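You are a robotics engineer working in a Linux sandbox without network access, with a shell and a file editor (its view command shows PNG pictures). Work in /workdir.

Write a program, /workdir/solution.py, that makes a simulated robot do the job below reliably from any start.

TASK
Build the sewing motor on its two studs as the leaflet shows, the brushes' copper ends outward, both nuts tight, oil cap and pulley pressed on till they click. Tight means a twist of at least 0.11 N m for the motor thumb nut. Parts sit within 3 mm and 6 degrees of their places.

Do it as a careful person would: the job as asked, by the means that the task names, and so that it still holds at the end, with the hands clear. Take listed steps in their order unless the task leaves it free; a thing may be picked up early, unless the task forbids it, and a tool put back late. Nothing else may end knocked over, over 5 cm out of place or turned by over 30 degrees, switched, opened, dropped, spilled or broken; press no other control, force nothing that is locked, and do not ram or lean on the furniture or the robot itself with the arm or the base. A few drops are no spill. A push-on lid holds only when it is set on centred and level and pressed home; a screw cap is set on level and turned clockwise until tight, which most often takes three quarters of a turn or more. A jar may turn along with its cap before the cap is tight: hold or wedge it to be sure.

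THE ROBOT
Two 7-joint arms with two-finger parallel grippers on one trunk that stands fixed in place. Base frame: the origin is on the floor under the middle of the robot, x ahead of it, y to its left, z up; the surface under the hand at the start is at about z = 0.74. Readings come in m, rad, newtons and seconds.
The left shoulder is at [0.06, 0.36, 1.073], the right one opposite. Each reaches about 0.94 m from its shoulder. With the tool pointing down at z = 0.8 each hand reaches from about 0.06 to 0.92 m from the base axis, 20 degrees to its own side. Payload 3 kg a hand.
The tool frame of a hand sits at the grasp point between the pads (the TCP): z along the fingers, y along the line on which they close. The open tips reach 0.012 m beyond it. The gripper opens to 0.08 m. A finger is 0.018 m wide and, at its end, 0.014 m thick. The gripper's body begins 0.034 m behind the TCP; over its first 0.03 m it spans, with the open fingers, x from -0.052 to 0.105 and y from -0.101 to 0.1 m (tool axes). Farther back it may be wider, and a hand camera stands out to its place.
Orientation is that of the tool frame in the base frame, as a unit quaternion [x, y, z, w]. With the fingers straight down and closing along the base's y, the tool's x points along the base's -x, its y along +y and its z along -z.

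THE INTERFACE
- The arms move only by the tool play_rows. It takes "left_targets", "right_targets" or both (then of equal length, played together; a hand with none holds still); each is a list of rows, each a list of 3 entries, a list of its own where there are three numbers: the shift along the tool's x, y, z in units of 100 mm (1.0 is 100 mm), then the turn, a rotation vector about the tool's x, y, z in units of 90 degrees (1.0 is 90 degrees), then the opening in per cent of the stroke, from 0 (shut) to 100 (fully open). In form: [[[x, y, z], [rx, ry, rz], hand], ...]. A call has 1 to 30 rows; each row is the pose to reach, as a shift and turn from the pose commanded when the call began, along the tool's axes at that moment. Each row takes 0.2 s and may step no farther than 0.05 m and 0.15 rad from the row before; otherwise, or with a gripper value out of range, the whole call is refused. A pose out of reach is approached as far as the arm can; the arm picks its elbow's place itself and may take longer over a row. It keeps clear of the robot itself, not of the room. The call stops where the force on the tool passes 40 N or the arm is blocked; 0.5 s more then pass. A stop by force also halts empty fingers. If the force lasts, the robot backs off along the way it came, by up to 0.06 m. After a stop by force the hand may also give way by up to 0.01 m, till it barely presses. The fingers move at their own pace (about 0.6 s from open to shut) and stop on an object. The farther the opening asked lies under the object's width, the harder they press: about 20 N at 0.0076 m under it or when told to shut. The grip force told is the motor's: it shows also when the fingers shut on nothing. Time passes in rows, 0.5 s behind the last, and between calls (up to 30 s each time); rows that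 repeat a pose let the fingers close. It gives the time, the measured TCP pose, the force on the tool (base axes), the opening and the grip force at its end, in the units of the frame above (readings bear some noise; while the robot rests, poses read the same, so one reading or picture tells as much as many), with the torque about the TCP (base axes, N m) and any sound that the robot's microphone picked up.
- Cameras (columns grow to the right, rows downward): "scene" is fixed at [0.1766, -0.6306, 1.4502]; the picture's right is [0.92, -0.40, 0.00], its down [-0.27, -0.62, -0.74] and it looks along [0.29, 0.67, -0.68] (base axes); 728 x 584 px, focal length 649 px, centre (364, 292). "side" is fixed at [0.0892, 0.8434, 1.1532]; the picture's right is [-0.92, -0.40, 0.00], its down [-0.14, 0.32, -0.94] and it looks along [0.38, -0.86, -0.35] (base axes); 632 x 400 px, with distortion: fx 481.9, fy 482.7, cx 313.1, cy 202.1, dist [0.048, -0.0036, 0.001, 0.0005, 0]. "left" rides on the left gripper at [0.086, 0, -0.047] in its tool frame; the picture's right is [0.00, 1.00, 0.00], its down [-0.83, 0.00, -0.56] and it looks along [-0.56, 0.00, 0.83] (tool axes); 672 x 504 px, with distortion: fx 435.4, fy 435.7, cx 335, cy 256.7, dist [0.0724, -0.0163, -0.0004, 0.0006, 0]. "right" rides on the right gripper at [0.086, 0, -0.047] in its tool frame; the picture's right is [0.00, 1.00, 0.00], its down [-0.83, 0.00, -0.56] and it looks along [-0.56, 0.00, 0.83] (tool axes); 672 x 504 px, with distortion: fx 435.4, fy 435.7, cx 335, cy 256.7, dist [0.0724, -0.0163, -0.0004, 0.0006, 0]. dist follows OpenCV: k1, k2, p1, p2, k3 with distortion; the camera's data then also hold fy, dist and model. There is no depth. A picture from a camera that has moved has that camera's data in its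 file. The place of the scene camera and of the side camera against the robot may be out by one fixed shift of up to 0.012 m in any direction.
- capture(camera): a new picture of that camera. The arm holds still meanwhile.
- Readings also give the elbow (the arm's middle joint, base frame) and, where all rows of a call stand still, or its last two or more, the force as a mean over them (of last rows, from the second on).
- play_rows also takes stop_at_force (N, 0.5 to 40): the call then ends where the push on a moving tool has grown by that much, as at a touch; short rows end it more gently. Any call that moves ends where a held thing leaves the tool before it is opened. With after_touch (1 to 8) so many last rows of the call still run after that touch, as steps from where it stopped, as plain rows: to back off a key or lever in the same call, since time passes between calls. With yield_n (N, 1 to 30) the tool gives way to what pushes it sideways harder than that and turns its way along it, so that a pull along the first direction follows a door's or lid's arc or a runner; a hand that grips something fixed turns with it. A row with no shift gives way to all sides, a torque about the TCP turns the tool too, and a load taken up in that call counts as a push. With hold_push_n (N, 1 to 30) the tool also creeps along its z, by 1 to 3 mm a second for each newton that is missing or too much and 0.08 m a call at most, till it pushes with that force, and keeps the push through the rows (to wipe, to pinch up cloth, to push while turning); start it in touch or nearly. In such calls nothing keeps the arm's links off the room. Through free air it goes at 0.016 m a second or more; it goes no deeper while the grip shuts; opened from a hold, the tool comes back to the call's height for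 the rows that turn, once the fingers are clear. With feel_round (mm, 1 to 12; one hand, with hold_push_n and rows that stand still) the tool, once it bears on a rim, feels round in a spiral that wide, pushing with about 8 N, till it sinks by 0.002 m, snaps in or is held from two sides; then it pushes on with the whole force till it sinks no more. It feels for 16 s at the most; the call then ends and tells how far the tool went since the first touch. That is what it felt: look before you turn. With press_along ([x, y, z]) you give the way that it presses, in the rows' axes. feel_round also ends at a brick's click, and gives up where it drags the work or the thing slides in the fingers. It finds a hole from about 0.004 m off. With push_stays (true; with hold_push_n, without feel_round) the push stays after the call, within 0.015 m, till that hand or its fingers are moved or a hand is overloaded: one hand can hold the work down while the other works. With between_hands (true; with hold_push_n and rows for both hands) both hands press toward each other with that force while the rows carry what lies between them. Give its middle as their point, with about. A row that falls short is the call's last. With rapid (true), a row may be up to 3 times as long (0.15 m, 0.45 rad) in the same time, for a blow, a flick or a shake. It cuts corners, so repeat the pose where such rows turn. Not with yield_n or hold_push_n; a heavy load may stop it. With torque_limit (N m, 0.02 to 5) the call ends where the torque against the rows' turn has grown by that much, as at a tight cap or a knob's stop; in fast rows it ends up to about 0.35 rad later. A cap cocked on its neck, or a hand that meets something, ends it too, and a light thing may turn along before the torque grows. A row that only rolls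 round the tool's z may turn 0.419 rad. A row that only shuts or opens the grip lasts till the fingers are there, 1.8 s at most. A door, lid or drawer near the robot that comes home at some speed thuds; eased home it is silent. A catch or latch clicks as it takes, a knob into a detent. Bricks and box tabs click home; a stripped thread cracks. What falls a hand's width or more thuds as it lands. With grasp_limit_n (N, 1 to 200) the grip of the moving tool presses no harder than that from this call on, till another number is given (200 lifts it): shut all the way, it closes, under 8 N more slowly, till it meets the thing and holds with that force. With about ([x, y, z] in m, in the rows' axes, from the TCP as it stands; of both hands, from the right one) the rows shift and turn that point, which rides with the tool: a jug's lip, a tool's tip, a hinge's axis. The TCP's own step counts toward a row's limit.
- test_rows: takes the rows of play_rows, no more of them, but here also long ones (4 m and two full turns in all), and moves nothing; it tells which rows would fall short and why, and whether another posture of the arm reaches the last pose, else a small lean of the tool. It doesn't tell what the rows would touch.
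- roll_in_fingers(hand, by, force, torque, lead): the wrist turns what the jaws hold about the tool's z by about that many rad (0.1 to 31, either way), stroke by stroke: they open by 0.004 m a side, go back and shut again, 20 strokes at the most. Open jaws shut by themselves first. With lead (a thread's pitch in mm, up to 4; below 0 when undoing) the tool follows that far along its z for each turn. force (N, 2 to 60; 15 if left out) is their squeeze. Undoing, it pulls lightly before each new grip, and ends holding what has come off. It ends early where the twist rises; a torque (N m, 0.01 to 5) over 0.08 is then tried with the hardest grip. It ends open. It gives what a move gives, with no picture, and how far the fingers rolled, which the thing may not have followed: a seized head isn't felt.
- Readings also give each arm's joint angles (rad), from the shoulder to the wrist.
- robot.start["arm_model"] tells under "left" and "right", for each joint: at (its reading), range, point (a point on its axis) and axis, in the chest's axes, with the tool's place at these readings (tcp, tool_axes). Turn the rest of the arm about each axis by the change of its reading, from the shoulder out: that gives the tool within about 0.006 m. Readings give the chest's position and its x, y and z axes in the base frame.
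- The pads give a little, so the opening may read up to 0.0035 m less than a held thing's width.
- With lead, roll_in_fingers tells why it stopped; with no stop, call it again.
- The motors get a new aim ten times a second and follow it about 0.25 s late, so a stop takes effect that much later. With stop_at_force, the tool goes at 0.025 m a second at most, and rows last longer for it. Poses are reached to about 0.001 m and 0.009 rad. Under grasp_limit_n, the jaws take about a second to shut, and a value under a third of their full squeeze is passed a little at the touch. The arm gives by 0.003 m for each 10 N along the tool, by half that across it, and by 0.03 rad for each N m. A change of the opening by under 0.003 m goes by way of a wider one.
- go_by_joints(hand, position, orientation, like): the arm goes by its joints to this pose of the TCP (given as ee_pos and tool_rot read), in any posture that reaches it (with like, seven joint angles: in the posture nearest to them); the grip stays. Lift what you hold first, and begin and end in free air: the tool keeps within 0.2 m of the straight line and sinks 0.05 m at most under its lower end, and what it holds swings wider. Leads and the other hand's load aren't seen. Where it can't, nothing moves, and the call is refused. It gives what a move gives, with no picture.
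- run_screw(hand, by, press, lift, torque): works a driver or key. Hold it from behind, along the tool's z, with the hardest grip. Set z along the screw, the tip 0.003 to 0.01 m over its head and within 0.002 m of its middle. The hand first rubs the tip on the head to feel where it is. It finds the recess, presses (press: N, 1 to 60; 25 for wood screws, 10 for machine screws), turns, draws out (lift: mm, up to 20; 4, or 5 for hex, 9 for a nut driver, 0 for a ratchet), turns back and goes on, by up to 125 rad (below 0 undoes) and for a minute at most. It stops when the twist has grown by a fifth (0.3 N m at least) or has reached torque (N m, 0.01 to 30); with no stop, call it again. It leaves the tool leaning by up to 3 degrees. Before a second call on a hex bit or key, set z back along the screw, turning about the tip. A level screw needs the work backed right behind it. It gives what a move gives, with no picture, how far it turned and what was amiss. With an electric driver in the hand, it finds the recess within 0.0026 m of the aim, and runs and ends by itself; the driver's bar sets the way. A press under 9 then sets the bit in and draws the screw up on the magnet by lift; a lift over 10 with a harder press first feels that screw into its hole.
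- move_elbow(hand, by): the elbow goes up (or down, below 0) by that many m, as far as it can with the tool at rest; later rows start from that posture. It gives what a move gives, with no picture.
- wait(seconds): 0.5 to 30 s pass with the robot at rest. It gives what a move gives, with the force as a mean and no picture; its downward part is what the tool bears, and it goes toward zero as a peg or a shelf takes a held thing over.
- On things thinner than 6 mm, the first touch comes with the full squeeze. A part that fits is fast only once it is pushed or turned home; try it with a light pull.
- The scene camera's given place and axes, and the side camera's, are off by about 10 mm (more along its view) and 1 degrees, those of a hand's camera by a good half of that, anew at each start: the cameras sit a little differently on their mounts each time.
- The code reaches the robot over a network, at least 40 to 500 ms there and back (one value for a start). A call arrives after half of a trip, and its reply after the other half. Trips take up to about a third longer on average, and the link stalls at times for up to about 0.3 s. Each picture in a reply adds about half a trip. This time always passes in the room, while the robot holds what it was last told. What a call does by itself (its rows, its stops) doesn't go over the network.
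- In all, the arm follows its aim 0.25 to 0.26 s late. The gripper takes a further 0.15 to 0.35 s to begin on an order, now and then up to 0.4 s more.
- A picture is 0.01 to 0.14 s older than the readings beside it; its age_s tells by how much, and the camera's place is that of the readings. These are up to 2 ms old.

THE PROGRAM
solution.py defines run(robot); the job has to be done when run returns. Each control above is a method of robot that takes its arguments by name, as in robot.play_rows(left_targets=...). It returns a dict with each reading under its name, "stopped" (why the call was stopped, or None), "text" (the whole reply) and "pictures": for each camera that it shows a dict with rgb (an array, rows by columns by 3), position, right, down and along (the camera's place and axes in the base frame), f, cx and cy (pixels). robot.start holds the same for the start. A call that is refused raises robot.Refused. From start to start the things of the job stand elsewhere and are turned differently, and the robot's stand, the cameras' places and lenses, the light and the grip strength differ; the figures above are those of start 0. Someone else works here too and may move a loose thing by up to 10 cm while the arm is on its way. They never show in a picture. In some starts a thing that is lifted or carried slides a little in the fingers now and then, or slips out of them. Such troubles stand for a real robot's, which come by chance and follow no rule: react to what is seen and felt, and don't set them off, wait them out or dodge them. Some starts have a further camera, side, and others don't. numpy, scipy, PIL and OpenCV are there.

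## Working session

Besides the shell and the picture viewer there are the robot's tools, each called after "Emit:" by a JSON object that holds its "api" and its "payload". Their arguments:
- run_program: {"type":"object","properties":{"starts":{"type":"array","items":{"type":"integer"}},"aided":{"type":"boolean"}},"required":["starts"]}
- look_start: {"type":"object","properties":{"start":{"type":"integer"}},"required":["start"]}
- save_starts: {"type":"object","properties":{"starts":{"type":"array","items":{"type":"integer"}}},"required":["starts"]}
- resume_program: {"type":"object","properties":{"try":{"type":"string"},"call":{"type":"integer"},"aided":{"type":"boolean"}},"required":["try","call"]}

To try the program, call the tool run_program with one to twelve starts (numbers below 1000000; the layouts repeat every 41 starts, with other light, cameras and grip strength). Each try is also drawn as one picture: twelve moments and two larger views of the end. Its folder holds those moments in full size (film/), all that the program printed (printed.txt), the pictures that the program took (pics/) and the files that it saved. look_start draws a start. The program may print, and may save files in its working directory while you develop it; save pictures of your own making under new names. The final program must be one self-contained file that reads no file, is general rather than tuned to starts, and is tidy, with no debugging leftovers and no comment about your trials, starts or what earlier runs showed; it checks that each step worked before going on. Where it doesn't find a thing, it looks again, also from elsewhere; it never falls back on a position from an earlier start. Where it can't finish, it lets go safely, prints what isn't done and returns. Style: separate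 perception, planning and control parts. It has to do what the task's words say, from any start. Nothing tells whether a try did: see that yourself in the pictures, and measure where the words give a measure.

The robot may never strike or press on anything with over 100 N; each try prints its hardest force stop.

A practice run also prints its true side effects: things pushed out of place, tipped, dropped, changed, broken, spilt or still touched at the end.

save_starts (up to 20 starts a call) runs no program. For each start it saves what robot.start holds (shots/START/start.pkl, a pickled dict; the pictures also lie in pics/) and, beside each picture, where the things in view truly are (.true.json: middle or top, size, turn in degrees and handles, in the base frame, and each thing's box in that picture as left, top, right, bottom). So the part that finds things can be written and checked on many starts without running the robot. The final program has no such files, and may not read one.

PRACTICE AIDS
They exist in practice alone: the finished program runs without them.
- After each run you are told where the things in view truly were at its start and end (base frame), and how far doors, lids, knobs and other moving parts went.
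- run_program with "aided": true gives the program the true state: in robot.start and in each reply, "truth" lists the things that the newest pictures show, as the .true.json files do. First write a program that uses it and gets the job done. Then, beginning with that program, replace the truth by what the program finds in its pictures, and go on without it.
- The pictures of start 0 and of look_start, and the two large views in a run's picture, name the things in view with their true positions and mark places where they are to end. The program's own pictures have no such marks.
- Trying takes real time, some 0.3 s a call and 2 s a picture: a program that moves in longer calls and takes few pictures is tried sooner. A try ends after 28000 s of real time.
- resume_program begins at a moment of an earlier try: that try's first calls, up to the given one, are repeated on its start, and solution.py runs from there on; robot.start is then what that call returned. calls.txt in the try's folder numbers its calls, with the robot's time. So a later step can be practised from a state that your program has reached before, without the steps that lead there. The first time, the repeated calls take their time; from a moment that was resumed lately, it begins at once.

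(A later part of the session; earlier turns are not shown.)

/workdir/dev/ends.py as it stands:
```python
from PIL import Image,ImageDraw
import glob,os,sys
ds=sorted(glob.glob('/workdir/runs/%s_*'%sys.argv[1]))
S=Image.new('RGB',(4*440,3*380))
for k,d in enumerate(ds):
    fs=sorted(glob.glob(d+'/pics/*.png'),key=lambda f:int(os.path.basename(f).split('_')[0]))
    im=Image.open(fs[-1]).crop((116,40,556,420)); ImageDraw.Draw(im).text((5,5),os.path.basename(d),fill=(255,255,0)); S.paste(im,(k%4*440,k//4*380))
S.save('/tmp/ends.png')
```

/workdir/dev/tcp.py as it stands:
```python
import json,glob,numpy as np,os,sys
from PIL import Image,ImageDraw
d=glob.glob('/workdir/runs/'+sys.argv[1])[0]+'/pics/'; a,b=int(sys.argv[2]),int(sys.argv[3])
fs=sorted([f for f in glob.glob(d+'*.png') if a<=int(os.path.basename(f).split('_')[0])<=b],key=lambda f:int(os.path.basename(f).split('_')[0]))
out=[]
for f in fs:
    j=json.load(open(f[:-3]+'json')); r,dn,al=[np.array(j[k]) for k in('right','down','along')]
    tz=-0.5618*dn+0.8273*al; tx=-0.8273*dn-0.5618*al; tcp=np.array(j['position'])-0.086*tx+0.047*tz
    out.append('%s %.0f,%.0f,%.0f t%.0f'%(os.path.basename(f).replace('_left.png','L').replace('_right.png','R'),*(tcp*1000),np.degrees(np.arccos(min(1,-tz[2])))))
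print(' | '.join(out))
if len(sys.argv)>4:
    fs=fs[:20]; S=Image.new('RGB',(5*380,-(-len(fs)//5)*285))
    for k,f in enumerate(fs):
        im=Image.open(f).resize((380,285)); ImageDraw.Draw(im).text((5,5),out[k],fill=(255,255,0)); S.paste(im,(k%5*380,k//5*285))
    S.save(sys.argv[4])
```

Emit:
{"api": "run_program", "payload": {"starts": [384,387,389,390,391,402,405,404,369,374,380,394]}}

```text
start 384: the program ran to its end; ended at 1291 s after 892 calls; force stops 0; side effects: none; picture: runs/043_start384/film.png
truly, at the start (base frame, m): lower end shield middle [0.545, 0.055, 0.825], turned 176.0 degrees; bearing bush middle [0.412, -0.017, 0.759], turned -94.0 degrees; felt oil wick middle [0.38, 0.226, 0.761], turned -90.0 degrees; bearing bush middle [0.366, 0.103, 0.759], turned 108.0 degrees; felt oil wick middle [0.38, -0.146, 0.761], turned -90.0 degrees; brush plate middle [0.465, 0.258, 0.76], turned 26.0 degrees; carbon brush middle [0.347, 0.325, 0.758], turned -124.0 degrees; carbon brush middle [0.299, 0.241, 0.746], turned -129.0 degrees; field stack middle [0.463, 0.399, 0.776], turned 15.0 degrees; armature middle [0.581, 0.139, 0.769], turned 67.0 degrees; cooling fan middle [0.46, -0.085, 0.762], turned -90.0 degrees; thrust washer middle [0.46, -0.155, 0.763], turned -90.0 degrees; upper end shield middle [0.312, -0.006, 0.763], turned 49.0 degrees; stud sleeve middle [0.38, -0.21, 0.761], turned -90.0 degrees; stud sleeve middle [0.38, -0.27, 0.761], turned -90.0 degrees; oil cap middle [0.59, -0.309, 0.757], turned 111.0 degrees
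truly, at the end (base frame, m): lower end shield middle [0.545, 0.054, 0.825], turned 175.0 degrees; bearing bush middle [0.545, 0.055, 0.877], turned -83.0 degrees; felt oil wick middle [0.545, 0.055, 0.88], turned -96.0 degrees; bearing bush middle [0.545, 0.054, 0.784], turned 73.0 degrees; felt oil wick middle [0.545, 0.054, 0.787], turned -81.0 degrees; brush plate middle [0.545, 0.054, 0.802], turned -5.0 degrees; carbon brush middle [0.543, 0.038, 0.803], turned 175.0 degrees; carbon brush middle [0.546, 0.071, 0.803], turned -7.0 degrees; field stack middle [0.545, 0.055, 0.834], turned -5.0 degrees; armature middle [0.545, 0.055, 0.84], turned -64.0 degrees; cooling fan middle [0.546, 0.055, 0.861], turned -123.0 degrees; thrust washer middle [0.545, 0.055, 0.868], turned -65.0 degrees; upper end shield middle [0.545, 0.055, 0.864], turned 175.0 degrees; stud sleeve middle [0.571, 0.052, 0.882], turned -62.0 degrees; stud sleeve middle [0.518, 0.056, 0.882], turned -69.0 degrees; oil cap middle [0.545, 0.055, 0.882], turned -149.0 degrees
armature: the armature slipped out
armature: the armature slipped out
fan: the fan has slid in the fingers
The motor is built.

start 387: the program ran to its end; ended at 1407 s after 978 calls; force stops 0; side effects: none; picture: runs/043_start387/film.png
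truly, at the start (base frame, m): lower end shield middle [0.455, -0.06, 0.825], turned -90.0 degrees; bearing bush middle [0.354, 0.163, 0.759], turned -165.0 degrees; felt oil wick middle [0.33, 0.126, 0.761], turned -90.0 degrees; bearing bush middle [0.309, -0.122, 0.759], turned -77.0 degrees; felt oil wick middle [0.33, -0.246, 0.761], turned -90.0 degrees; brush plate middle [0.338, 0.252, 0.76], turned 170.0 degrees; carbon brush middle [0.253, 0.281, 0.746], turned 178.0 degrees; carbon brush middle [0.562, 0.027, 0.758], turned -102.0 degrees; field stack middle [0.259, -0.053, 0.774], turned 27.0 degrees; armature middle [0.415, 0.279, 0.77], turned -54.0 degrees; cooling fan middle [0.41, -0.185, 0.762], turned -90.0 degrees; thrust washer middle [0.41, -0.255, 0.763], turned -90.0 degrees; upper end shield middle [0.494, -0.195, 0.764], turned 113.0 degrees; stud sleeve middle [0.33, -0.31, 0.761], turned -90.0 degrees; stud sleeve middle [0.33, -0.37, 0.761], turned -90.0 degrees; oil cap middle [0.473, -0.447, 0.757], turned 94.0 degrees
truly, at the end (base frame, m): lower end shield middle [0.456, -0.062, 0.825], turned -92.0 degrees; bearing bush middle [0.456, -0.063, 0.877], turned 179.0 degrees; felt oil wick middle [0.456, -0.063, 0.88], turned -121.0 degrees; bearing bush middle [0.456, -0.062, 0.784], turned -95.0 degrees; felt oil wick middle [0.456, -0.062, 0.787], turned -32.0 degrees; brush plate middle [0.455, -0.062, 0.802], turned 88.0 degrees; carbon brush middle [0.438, -0.062, 0.803], turned 88.0 degrees; carbon brush middle [0.473, -0.063, 0.803], turned -92.0 degrees; field stack middle [0.456, -0.062, 0.834], turned 88.0 degrees; armature middle [0.456, -0.062, 0.84], turned -59.0 degrees; cooling fan middle [0.456, -0.063, 0.861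], turned -67.0 degrees; thrust washer middle [0.456, -0.062, 0.868], turned 164.0 degrees; upper end shield middle [0.456, -0.063, 0.864], turned 88.0 degrees; stud sleeve middle [0.455, -0.089, 0.882], turned -64.0 degrees; stud sleeve middle [0.457, -0.036, 0.882], turned -23.0 degrees; oil cap middle [0.456, -0.063, 0.882], turned -103.0 degrees
first brush: the first brush has slid in the fingers
thrust washer: the thrust washer has slid in the fingers
The motor is built.

start 389: the program ran to its end; ended at 1350 s after 980 calls; force stops 0; side effects: none; picture: runs/043_start389/film.png
truly, at the start (base frame, m): lower end shield middle [0.386, 0.072, 0.825], turned 63.0 degrees; bearing bush middle [0.287, 0.01, 0.759], turned -170.0 degrees; felt oil wick middle [0.33, 0.226, 0.761], turned -90.0 degrees; bearing bush middle [0.526, -0.274, 0.759], turned -2.0 degrees; felt oil wick middle [0.33, -0.146, 0.761], turned -90.0 degrees; brush plate middle [0.272, 0.359, 0.76], turned -178.0 degrees; carbon brush middle [0.344, 0.323, 0.758], turned -104.0 degrees; carbon brush middle [0.568, 0.247, 0.758], turned -34.0 degrees; field stack middle [0.499, 0.154, 0.776], turned 2.0 degrees; armature middle [0.538, 0.3, 0.769], turned -147.0 degrees; cooling fan middle [0.41, -0.085, 0.762], turned -90.0 degrees; thrust washer middle [0.41, -0.155, 0.763], turned -90.0 degrees; upper end shield middle [0.513, 0.051, 0.764], turned -40.0 degrees; stud sleeve middle [0.33, -0.21, 0.761], turned -90.0 degrees; stud sleeve middle [0.33, -0.27, 0.761], turned -90.0 degrees; oil cap middle [0.353, -0.351, 0.757], turned 170.0 degrees
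truly, at the end (base frame, m): lower end shield middle [0.386, 0.07, 0.825], turned 61.0 degrees; bearing bush middle [0.386, 0.07, 0.784], turned -91.0 degrees; felt oil wick middle [0.386, 0.07, 0.787], turned -105.0 degrees; bearing bush middle [0.385, 0.07, 0.877], turned 5.0 degrees; felt oil wick middle [0.386, 0.07, 0.88], turned -74.0 degrees; brush plate middle [0.386, 0.07, 0.802], turned 61.0 degrees; carbon brush middle [0.37, 0.078, 0.803], turned 61.0 degrees; field stack middle [0.386, 0.07, 0.834], turned 61.0 degrees; armature middle [0.385, 0.07, 0.84], turned 175.0 degrees; cooling fan middle [0.385, 0.07, 0.861], turned -87.0 degrees; thrust washer middle [0.385, 0.07, 0.868], turned -76.0 degrees; upper end shield middle [0.386, 0.07, 0.864], turned -119.0 degrees; stud sleeve middle [0.373, 0.046, 0.882], turned -61.0 degrees; stud sleeve middle [0.399, 0.093, 0.882], turned -76.0 degrees; oil cap middle [0.386, 0.07, 0.882], turned 80.0 degrees; motor thumb nut middle [0.399, 0.093, 0.894], turned 167.0 degrees
The motor is built.

start 390: the program ran to its end; ended at 1559 s after 946 calls; force stops 0; side effects: none; picture: runs/043_start390/film.png
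truly, at the start (base frame, m): lower end shield middle [0.515, 0.119, 0.825], turned -173.0 degrees; bearing bush middle [0.439, 0.408, 0.759], turned -69.0 degrees; felt oil wick middle [0.33, 0.276, 0.761], turned -90.0 degrees; bearing bush middle [0.251, -0.193, 0.748], turned 89.0 degrees; felt oil wick middle [0.33, -0.096, 0.761], turned -90.0 degrees; brush plate middle [0.299, 0.356, 0.76], turned -75.0 degrees; carbon brush middle [0.411, 0.457, 0.758], turned -106.0 degrees; carbon brush middle [0.278, 0.437, 0.758], turned -57.0 degrees; field stack middle [0.535, 0.34, 0.776], turned -103.0 degrees; armature middle [0.285, 0.133, 0.769], turned -92.0 degrees; cooling fan middle [0.41, -0.035, 0.762], turned -90.0 degrees; thrust washer middle [0.41, -0.105, 0.763], turned -90.0 degrees; upper end shield middle [0.558, -0.224, 0.764], turned 125.0 degrees; stud sleeve middle [0.33, -0.16, 0.761], turned -90.0 degrees; stud sleeve middle [0.33, -0.22, 0.761], turned -90.0 degrees; oil cap middle [0.265, -0.138, 0.755], turned -145.0 degrees
truly, at the end (base frame, m): lower end shield middle [0.509, 0.104, 0.825], turned -159.0 degrees; bearing bush middle [0.509, 0.104, 0.784], turned -58.0 degrees; felt oil wick middle [0.509, 0.104, 0.88], turned -175.0 degrees; felt oil wick middle [0.509, 0.103, 0.787], turned -39.0 degrees; brush plate middle [0.509, 0.104, 0.802], turned -159.0 degrees; carbon brush middle [0.503, 0.12, 0.803], turned 21.0 degrees; carbon brush middle [0.515, 0.088, 0.803], turned -159.0 degrees; field stack middle [0.509, 0.104, 0.834], turned -159.0 degrees; armature middle [0.509, 0.104, 0.84], turned 94.0 degrees; cooling fan middle [0.509, 0.104, 0.861], turned -76.0 degrees; upper end shield middle [0.509, 0.104, 0.864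], turned -159.0 degrees; stud sleeve middle [0.485, 0.095, 0.882], turned -58.0 degrees; oil cap middle [0.509, 0.104, 0.882], turned -131.0 degrees; motor thumb nut middle [0.484, 0.095, 0.894], turned 116.0 degrees; motor thumb nut middle [0.534, 0.114, 0.894], turned -172.0 degrees; belt pulley middle [0.509, 0.104, 0.897], turned -105.0 degrees
The motor is built.

start 391: the program ran to its end; ended at 1727 s after 961 calls; force stops 0; side effects: none; picture: runs/043_start391/film.png
truly, at the start (base frame, m): lower end shield middle [0.506, 0.01, 0.825], turned 174.0 degrees; bearing bush middle [0.336, 0.031, 0.747], turned 165.0 degrees; felt oil wick middle [0.43, 0.226, 0.761], turned -90.0 degrees; bearing bush middle [0.584, 0.109, 0.759], turned -59.0 degrees; felt oil wick middle [0.43, -0.146, 0.761], turned -90.0 degrees; brush plate middle [0.365, 0.098, 0.759], turned -24.0 degrees; carbon brush middle [0.412, 0.352, 0.758], turned 98.0 degrees; carbon brush middle [0.526, 0.22, 0.758], turned 10.0 degrees; field stack middle [0.648, 0.314, 0.776], turned 34.0 degrees; armature middle [0.652, 0.161, 0.769], turned -55.0 degrees; cooling fan middle [0.51, -0.085, 0.762], turned -90.0 degrees; thrust washer middle [0.51, -0.155, 0.763], turned -90.0 degrees; upper end shield middle [0.544, -0.337, 0.764], turned 14.0 degrees; stud sleeve middle [0.43, -0.21, 0.761], turned -90.0 degrees; stud sleeve middle [0.43, -0.27, 0.761], turned -90.0 degrees; oil cap middle [0.388, -0.022, 0.757], turned -127.0 degrees
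truly, at the end (base frame, m): lower end shield middle [0.507, 0.01, 0.825], turned 174.0 degrees; bearing bush middle [0.507, 0.01, 0.877], turned 55.0 degrees; felt oil wick middle [0.507, 0.01, 0.787], turned 161.0 degrees; bearing bush middle [0.507, 0.01, 0.784], turned -83.0 degrees; felt oil wick middle [0.507, 0.01, 0.88], turned -73.0 degrees; brush plate middle [0.507, 0.01, 0.802], turned -6.0 degrees; carbon brush middle [0.505, -0.007, 0.803], turned 174.0 degrees; carbon brush middle [0.508, 0.026, 0.803], turned -6.0 degrees; field stack middle [0.507, 0.01, 0.834], turned -6.0 degrees; armature middle [0.507, 0.01, 0.84], turned -71.0 degrees; cooling fan middle [0.507, 0.01, 0.861], turned 99.0 degrees; thrust washer middle [0.507, 0.01, 0.868], turned -79.0 degrees; upper end shield middle [0.507, 0.01, 0.864], turned -6.0 degrees; stud sleeve middle [0.533, 0.008, 0.882], turned -69.0 degrees; stud sleeve middle [0.481, 0.012, 0.882], turned -66.0 degrees; oil cap middle [0.507, 0.01, 0.882], turned -178.0 degrees
fan: the fan has slid in the fingers
fan: the fan has slid in the fingers
upper bush: the bearing bush slipped out
upper bush: the upper bush isn't in its place
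The motor is built.

start 402: the program ran to its end; ended at 1653 s after 918 calls; force stops 0; side effects: none; picture: runs/043_start402/film.png
truly, at the start (base frame, m): lower end shield middle [0.381, 0.018, 0.825], turned 54.0 degrees; bearing bush middle [0.594, 0.341, 0.759], turned 114.0 degrees; felt oil wick middle [0.38, 0.226, 0.761], turned -90.0 degrees; bearing bush middle [0.335, 0.14, 0.759], turned 38.0 degrees; felt oil wick middle [0.38, -0.146, 0.761], turned -90.0 degrees; brush plate middle [0.446, 0.429, 0.76], turned -20.0 degrees; carbon brush middle [0.472, 0.173, 0.758], turned 65.0 degrees; carbon brush middle [0.394, 0.112, 0.758], turned 66.0 degrees; field stack middle [0.304, 0.3, 0.772], turned -64.0 degrees; armature middle [0.507, 0.111, 0.769], turned -150.0 degrees; cooling fan middle [0.46, -0.085, 0.762], turned -90.0 degrees; thrust washer middle [0.46, -0.155, 0.763], turned -90.0 degrees; upper end shield middle [0.576, -0.039, 0.764], turned 65.0 degrees; stud sleeve middle [0.38, -0.21, 0.761], turned -90.0 degrees; stud sleeve middle [0.38, -0.27, 0.761], turned -90.0 degrees; oil cap middle [0.569, 0.066, 0.757], turned -128.0 degrees
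truly, at the end (base frame, m): lower end shield middle [0.381, 0.019, 0.825], turned 53.0 degrees; bearing bush middle [0.381, 0.019, 0.784], turned 18.0 degrees; felt oil wick middle [0.381, 0.019, 0.787], turned -112.0 degrees; bearing bush middle [0.381, 0.019, 0.877], turned 28.0 degrees; felt oil wick middle [0.381, 0.019, 0.88], turned -85.0 degrees; brush plate middle [0.381, 0.019, 0.802], turned -127.0 degrees; carbon brush middle [0.395, 0.01, 0.803], turned -127.0 degrees; carbon brush middle [0.368, 0.03, 0.803], turned 53.0 degrees; field stack middle [0.381, 0.019, 0.834], turned 53.0 degrees; armature middle [0.382, 0.019, 0.84], turned 166.0 degrees; cooling fan middle [0.382, 0.019, 0.861], turned -114.0 degrees; upper end shield middle [0.381, 0.019, 0.864], turned 53.0 degrees; stud sleeve middle [0.365, -0.002, 0.882], turned -80.0 degrees; oil cap middle [0.381, 0.019, 0.882], turned -62.0 degrees; motor thumb nut middle [0.365, -0.002, 0.894], turned 13.0 degrees; motor thumb nut middle [0.397, 0.04, 0.894], turned 72.0 degrees
The motor is built.

start 405: the program ran to its end; ended at 1789 s after 1007 calls; force stops 0; side effects: none; picture: runs/043_start405/film.png
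truly, at the start (base frame, m): lower end shield middle [0.435, 0.077, 0.825], turned 45.0 degrees; bearing bush middle [0.251, 0.318, 0.747], turned 14.0 degrees; felt oil wick middle [0.33, 0.276, 0.761], turned -90.0 degrees; bearing bush middle [0.554, 0.081, 0.759], turned 44.0 degrees; felt oil wick middle [0.33, -0.096, 0.761], turned -90.0 degrees; brush plate middle [0.346, 0.42, 0.76], turned -65.0 degrees; carbon brush middle [0.565, 0.144, 0.758], turned -33.0 degrees; carbon brush middle [0.56, 0.173, 0.758], turned -104.0 degrees; field stack middle [0.552, 0.394, 0.776], turned -83.0 degrees; armature middle [0.374, 0.214, 0.769], turned -77.0 degrees; cooling fan middle [0.41, -0.035, 0.762], turned -90.0 degrees; thrust washer middle [0.41, -0.105, 0.763], turned -90.0 degrees; upper end shield middle [0.284, 0.068, 0.764], turned -152.0 degrees; stud sleeve middle [0.33, -0.16, 0.761], turned -90.0 degrees; stud sleeve middle [0.33, -0.22, 0.761], turned -90.0 degrees; oil cap middle [0.336, -0.319, 0.753], turned 0.0 degrees
truly, at the end (base frame, m): lower end shield middle [0.435, 0.077, 0.825], turned 45.0 degrees; bearing bush middle [0.436, 0.078, 0.877], turned 124.0 degrees; felt oil wick middle [0.436, 0.077, 0.787], turned 165.0 degrees; bearing bush middle [0.436, 0.077, 0.784], turned 124.0 degrees; felt oil wick middle [0.436, 0.077, 0.88], turned -93.0 degrees; brush plate middle [0.435, 0.077, 0.802], turned 45.0 degrees; carbon brush middle [0.448, 0.065, 0.803], turned -135.0 degrees; carbon brush middle [0.424, 0.089, 0.803], turned 45.0 degrees; field stack middle [0.436, 0.077, 0.834], turned -135.0 degrees; armature middle [0.436, 0.078, 0.84], turned 145.0 degrees; cooling fan middle [0.436, 0.078, 0.861], turned -74.0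 degrees; thrust washer middle [0.436, 0.078, 0.868], turned -74.0 degrees; upper end shield middle [0.435, 0.077, 0.864], turned -135.0 degrees; stud sleeve middle [0.417, 0.058, 0.882], turned -66.0 degrees; stud sleeve middle [0.454, 0.095, 0.882], turned -4.0 degrees; oil cap middle [0.435, 0.077, 0.882], turned 119.0 degrees
The motor is built.

start 404: the program ran to its end; ended at 1192 s after 826 calls; force stops 1, the hardest at 40 N; side effects: none; picture: runs/043_start404/film.png
truly, at the start (base frame, m): lower end shield middle [0.34, 0.017, 0.825], turned 99.0 degrees; bearing bush middle [0.442, 0.225, 0.759], turned 93.0 degrees; felt oil wick middle [0.38, 0.176, 0.761], turned -90.0 degrees; bearing bush middle [0.447, 0.043, 0.759], turned -157.0 degrees; felt oil wick middle [0.38, -0.196, 0.761], turned -90.0 degrees; brush plate middle [0.559, -0.003, 0.76], turned -87.0 degrees; carbon brush middle [0.588, 0.088, 0.758], turned -110.0 degrees; carbon brush middle [0.339, 0.127, 0.758], turned 136.0 degrees; field stack middle [0.513, 0.175, 0.776], turned 173.0 degrees; armature middle [0.532, -0.074, 0.769], turned -171.0 degrees; cooling fan middle [0.46, -0.135, 0.762], turned -90.0 degrees; thrust washer middle [0.46, -0.205, 0.763], turned -90.0 degrees; upper end shield middle [0.341, -0.373, 0.764], turned 90.0 degrees; stud sleeve middle [0.38, -0.26, 0.761], turned -90.0 degrees; stud sleeve middle [0.38, -0.32, 0.761], turned -90.0 degrees; oil cap middle [0.526, -0.372, 0.757], turned -29.0 degrees
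truly, at the end (base frame, m): lower end shield middle [0.341, 0.017, 0.825], turned 99.0 degrees; bearing bush middle [0.341, 0.017, 0.877], turned 59.0 degrees; felt oil wick middle [0.341, 0.017, 0.88], turned -112.0 degrees; bearing bush middle [0.341, 0.018, 0.784], turned 133.0 degrees; felt oil wick middle [0.341, 0.017, 0.787], turned 28.0 degrees; brush plate middle [0.341, 0.018, 0.802], turned -81.0 degrees; carbon brush middle [0.357, 0.02, 0.803], turned -81.0 degrees; carbon brush middle [0.325, 0.015, 0.803], turned 99.0 degrees; field stack middle [0.341, 0.017, 0.834], turned 100.0 degrees; armature middle [0.341, 0.018, 0.84], turned 174.0 degrees; cooling fan middle [0.341, 0.018, 0.861], turned -95.0 degrees; upper end shield middle [0.341, 0.017, 0.864], turned 99.0 degrees; stud sleeve middle [0.337, 0.043, 0.882], turned -42.0 degrees; oil cap middle [0.341, 0.017, 0.882], turned -79.0 degrees; motor thumb nut middle [0.345, -0.009, 0.894], turned 133.0 degrees; motor thumb nut middle [0.337, 0.043, 0.894], turned -93.0 degrees
The motor is built.

start 369: the program ran to its end; ended at 1356 s after 909 calls; force stops 0; side effects: none; picture: runs/043_start369/film.png
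truly, at the start (base frame, m): lower end shield middle [0.434, 0.063, 0.825], turned 60.0 degrees; bearing bush middle [0.33, 0.176, 0.759], turned 177.0 degrees; felt oil wick middle [0.38, 0.226, 0.761], turned -90.0 degrees; bearing bush middle [0.493, -0.333, 0.759], turned 28.0 degrees; felt oil wick middle [0.38, -0.146, 0.761], turned -90.0 degrees; brush plate middle [0.414, 0.423, 0.76], turned -178.0 degrees; carbon brush middle [0.574, 0.054, 0.758], turned -53.0 degrees; carbon brush middle [0.587, 0.289, 0.758], turned 24.0 degrees; field stack middle [0.341, 0.341, 0.776], turned 170.0 degrees; armature middle [0.467, 0.315, 0.769], turned 1.0 degrees; cooling fan middle [0.46, -0.085, 0.762], turned -90.0 degrees; thrust washer middle [0.46, -0.155, 0.763], turned -90.0 degrees; upper end shield middle [0.309, -0.237, 0.761], turned 90.0 degrees; stud sleeve middle [0.38, -0.21, 0.761], turned -90.0 degrees; stud sleeve middle [0.38, -0.27, 0.761], turned -90.0 degrees; oil cap middle [0.323, -0.142, 0.757], turned -38.0 degrees
truly, at the end (base frame, m): lower end shield middle [0.435, 0.059, 0.825], turned 60.0 degrees; bearing bush middle [0.435, 0.059, 0.877], turned 162.0 degrees; felt oil wick middle [0.435, 0.058, 0.787], turned -14.0 degrees; bearing bush middle [0.435, 0.059, 0.784], turned 139.0 degrees; felt oil wick middle [0.435, 0.058, 0.88], turned -77.0 degrees; brush plate middle [0.435, 0.059, 0.802], turned -120.0 degrees; carbon brush middle [0.45, 0.05, 0.803], turned -120.0 degrees; carbon brush middle [0.421, 0.068, 0.803], turned 60.0 degrees; field stack middle [0.435, 0.059, 0.834], turned -120.0 degrees; armature middle [0.434, 0.058, 0.84], turned 83.0 degrees; cooling fan middle [0.435, 0.058, 0.861], turned -76.0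 degrees; thrust washer middle [0.434, 0.059, 0.868], turned -76.0 degrees; upper end shield middle [0.435, 0.058, 0.864], turned -120.0 degrees; stud sleeve middle [0.422, 0.036, 0.882], turned -55.0 degrees; stud sleeve middle [0.448, 0.081, 0.882], turned -73.0 degrees; oil cap middle [0.435, 0.058, 0.882], turned 82.0 degrees
The motor is built.

start 374: the program ran to its end; ended at 1863 s after 1252 calls; force stops 1, the hardest at 40 N; side effects: none; picture: runs/043_start374/film.png
truly, at the start (base frame, m): lower end shield middle [0.416, 0.08, 0.825], turned 29.0 degrees; bearing bush middle [0.513, 0.303, 0.759], turned 23.0 degrees; felt oil wick middle [0.33, 0.276, 0.761], turned -90.0 degrees; bearing bush middle [0.454, -0.017, 0.759], turned -23.0 degrees; felt oil wick middle [0.33, -0.096, 0.761], turned -90.0 degrees; brush plate middle [0.259, 0.426, 0.757], turned 23.0 degrees; carbon brush middle [0.506, 0.335, 0.758], turned -57.0 degrees; carbon brush middle [0.362, 0.473, 0.758], turned -46.0 degrees; field stack middle [0.255, 0.162, 0.773], turned 155.0 degrees; armature middle [0.474, 0.442, 0.769], turned 146.0 degrees; cooling fan middle [0.41, -0.035, 0.762], turned -90.0 degrees; thrust washer middle [0.41, -0.105, 0.763], turned -90.0 degrees; upper end shield middle [0.419, -0.196, 0.764], turned -90.0 degrees; stud sleeve middle [0.33, -0.16, 0.761], turned -90.0 degrees; stud sleeve middle [0.33, -0.22, 0.761], turned -90.0 degrees; oil cap middle [0.365, -0.305, 0.757], turned 106.0 degrees
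truly, at the end (base frame, m): lower end shield middle [0.417, 0.079, 0.825], turned 28.0 degrees; bearing bush middle [0.417, 0.08, 0.784], turned -5.0 degrees; felt oil wick middle [0.417, 0.079, 0.787], turned -77.0 degrees; bearing bush middle [0.417, 0.08, 0.877], turned 62.0 degrees; felt oil wick middle [0.417, 0.08, 0.88], turned -62.0 degrees; brush plate middle [0.417, 0.08, 0.802], turned 28.0 degrees; carbon brush middle [0.424, 0.065, 0.803], turned -152.0 degrees; carbon brush middle [0.409, 0.095, 0.803], turned 28.0 degrees; field stack middle [0.417, 0.08, 0.834], turned 28.0 degrees; armature middle [0.417, 0.08, 0.84], turned -109.0 degrees; cooling fan middle [0.417, 0.079, 0.861], turned -105.0 degrees; upper end shield middle [0.416, 0.08, 0.864], turned -152.0 degrees; stud sleeve middle [0.44, 0.092, 0.882], turned -64.0 degrees; stud sleeve middle [0.393, 0.067, 0.882], turned -65.0 degrees; oil cap middle [0.417, 0.079, 0.882], turned 134.0 degrees; motor thumb nut middle [0.44, 0.092, 0.894], turned 120.0 degrees
the right arm didn't get there (out of reach)
brush plate: no clear way for the left arm
brush plate: the brush plate has slid in the fingers
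second brush: the fingers didn't get round the carbon brush
armature: the armature slipped out
first nut: the fingers didn't get round the thumb nut
The motor is built.

start 380: the program ran to its end; ended at 1814 s after 1087 calls; force stops 0; side effects: none; picture: runs/043_start380/film.png
truly, at the start (base frame, m): lower end shield middle [0.612, -0.281, 0.825], turned 3.0 degrees; bearing bush middle [0.411, 0.258, 0.759], turned 159.0 degrees; felt oil wick middle [0.38, 0.176, 0.761], turned -90.0 degrees; bearing bush middle [0.5, 0.071, 0.759], turned 150.0 degrees; felt oil wick middle [0.38, -0.196, 0.761], turned -90.0 degrees; brush plate middle [0.582, -0.029, 0.76], turned -79.0 degrees; carbon brush middle [0.301, 0.223, 0.746], turned -28.0 degrees; carbon brush middle [0.542, 0.294, 0.758], turned 144.0 degrees; field stack middle [0.411, 0.363, 0.776], turned -25.0 degrees; armature middle [0.349, 0.038, 0.769], turned -52.0 degrees; cooling fan middle [0.46, -0.135, 0.762], turned -90.0 degrees; thrust washer middle [0.46, -0.205, 0.763], turned -90.0 degrees; upper end shield middle [0.444, -0.398, 0.76], turned 97.0 degrees; stud sleeve middle [0.38, -0.26, 0.761], turned -90.0 degrees; stud sleeve middle [0.38, -0.32, 0.761], turned -90.0 degrees; oil cap middle [0.511, -0.225, 0.757], turned -91.0 degrees
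truly, at the end (base frame, m): lower end shield middle [0.612, -0.28, 0.825], turned 3.0 degrees; bearing bush middle [0.612, -0.28, 0.877], turned 171.0 degrees; felt oil wick middle [0.613, -0.28, 0.88], turned -147.0 degrees; bearing bush middle [0.613, -0.28, 0.784], turned 92.0 degrees; felt oil wick middle [0.613, -0.28, 0.787], turned -103.0 degrees; brush plate middle [0.612, -0.279, 0.802], turned -177.0 degrees; carbon brush middle [0.612, -0.262, 0.803], turned 3.0 degrees; carbon brush middle [0.614, -0.296, 0.803], turned -177.0 degrees; field stack middle [0.612, -0.279, 0.834], turned -177.0 degrees; armature middle [0.613, -0.28, 0.84], turned -138.0 degrees; cooling fan middle [0.613, -0.28, 0.861], turned -28.0 degrees; upper end shield middle [0.612, -0.279, 0.864], turned -177.0 degrees; stud sleeve middle [0.586, -0.281, 0.882], turned -111.0 degrees; stud sleeve middle [0.639, -0.278, 0.882], turned -81.0 degrees; oil cap middle [0.613, -0.28, 0.882], turned -28.0 degrees; motor thumb nut middle [0.586, -0.281, 0.894], turned 155.0 degrees
first brush: the fingers didn't get round the carbon brush
fan: the fan has slid in the fingers
pulley: the pulley has slid in the fingers
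The motor is built.

start 394: the program ran to its end; ended at 1370 s after 906 calls; force stops 0; side effects: none; picture: runs/043_start394/film.png
truly, at the start (base frame, m): lower end shield middle [0.633, 0.037, 0.825], turned -93.0 degrees; bearing bush middle [0.458, 0.281, 0.759], turned -9.0 degrees; felt oil wick middle [0.43, 0.176, 0.761], turned -90.0 degrees; bearing bush middle [0.471, -0.084, 0.759], turned 123.0 degrees; felt oil wick middle [0.43, -0.196, 0.761], turned -90.0 degrees; brush plate middle [0.519, -0.007, 0.76], turned -111.0 degrees; carbon brush middle [0.387, 0.072, 0.758], turned -156.0 degrees; carbon brush middle [0.395, 0.117, 0.758], turned -130.0 degrees; field stack middle [0.552, 0.347, 0.776], turned -2.0 degrees; armature middle [0.444, 0.017, 0.769], turned -148.0 degrees; cooling fan middle [0.51, -0.135, 0.762], turned -90.0 degrees; thrust washer middle [0.51, -0.205, 0.763], turned -90.0 degrees; upper end shield middle [0.589, -0.197, 0.764], turned -24.0 degrees; stud sleeve middle [0.43, -0.26, 0.761], turned -90.0 degrees; stud sleeve middle [0.43, -0.32, 0.761], turned -90.0 degrees; oil cap middle [0.553, -0.398, 0.757], turned 84.0 degrees
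truly, at the end (base frame, m): lower end shield middle [0.628, 0.047, 0.825], turned -85.0 degrees; bearing bush middle [0.628, 0.047, 0.784], turned 81.0 degrees; felt oil wick middle [0.629, 0.047, 0.88], turned -109.0 degrees; bearing bush middle [0.628, 0.046, 0.877], turned 129.0 degrees; felt oil wick middle [0.628, 0.047, 0.787], turned -160.0 degrees; brush plate middle [0.628, 0.046, 0.802], turned 95.0 degrees; carbon brush middle [0.645, 0.048, 0.803], turned -85.0 degrees; carbon brush middle [0.612, 0.045, 0.803], turned 95.0 degrees; field stack middle [0.628, 0.046, 0.834], turned -85.0 degrees; armature middle [0.628, 0.047, 0.84], turned 151.0 degrees; cooling fan middle [0.628, 0.047, 0.861], turned -104.0 degrees; thrust washer middle [0.628, 0.047, 0.868], turned -87.0 degrees; upper end shield middle [0.629, 0.047, 0.864], turned -85.0 degrees; stud sleeve middle [0.631, 0.021, 0.882], turned -49.0 degrees; stud sleeve middle [0.626, 0.073, 0.882], turned -19.0 degrees; oil cap middle [0.629, 0.046, 0.882], turned 29.0 degrees
lower wick: the lower wick has slid in the fingers
The motor is built.
```

```bash
cd /workdir; cp solution.py /tmp/sol_043.py; cp solution.py dev/sol_043.py; rm -rf /tmp/src_043; cp -r src /tmp/src_043; python dev/ends.py 043; awk 'NF>4' runs/043_start404/calls.txt | head -5; for r in 390 394; do echo $r; python dev/tcp.py 043_start$r 75 1400 | tr '|' '\n' | awk '{split($2,a,","); if (a[3]>925 && a[3]<1100 && $3 ~ /^t[01]$/) printf "%s %s | ", $1,$2}'; echo; done
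```

```text
390
078R 536,95,953 | 117L 515,120,946 | 150L 515,119,939 | 207R 516,119,939 | 213R 510,102,940 | 261L 504,120,942 | 324L 515,87,942 | 368L 508,104,959 | 373L 508,103,935 | 376L 508,103,934 | 379L 508,104,934 | 444L 509,105,1035 | 448L 509,103,964 | 451L 509,103,964 | 455L 508,104,964 | 460L 508,103,932 | 476L 509,103,937 | 512L 508,103,937 | 545L 509,103,950 | 631L 510,104,944 | 645L 508,103,933 | 664R 509,103,939 | 673R 509,103,935 | 701L 509,104,939 | 721L 509,103,928 | 739L 533,114,939 | 752L 533,114,936 | 769L 484,93,940 | 781L 485,95,936 | 814L 534,114,942 | 883L 533,113,942 | 899L 485,94,941 | 971L 485,95,940 | 994L 510,103,943 | 1007L 509,105,935 | 
394
109R 633,38,948 | 137R 633,38,940 | 172R 633,38,940 | 223R 633,38,939 | 269R 617,36,944 | 304R 650,37,943 | 342L 634,36,958 | 346L 633,35,933 | 413L 634,36,1035 | 417L 634,36,965 | 423L 635,37,932 | 439L 634,36,935 | 470L 634,36,936 | 499L 634,37,949 | 527L 634,37,945 | 538L 634,38,932 | 555L 634,36,937 | 564L 634,36,932 | 589R 633,37,940 | 605R 633,37,930 | 623R 635,64,941 | 632R 634,63,936 | 650R 632,10,941 | 662R 631,11,936 | 695R 635,63,943 | 752R 636,61,943 | 757R 624,62,989 | 760R 641,69,989 | 764R 631,68,944 | 816R 620,67,989 | 860R 628,20,943 | 929R 630,21,943 | 954R 629,46,945 | 964R 628,48,937 | 
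```

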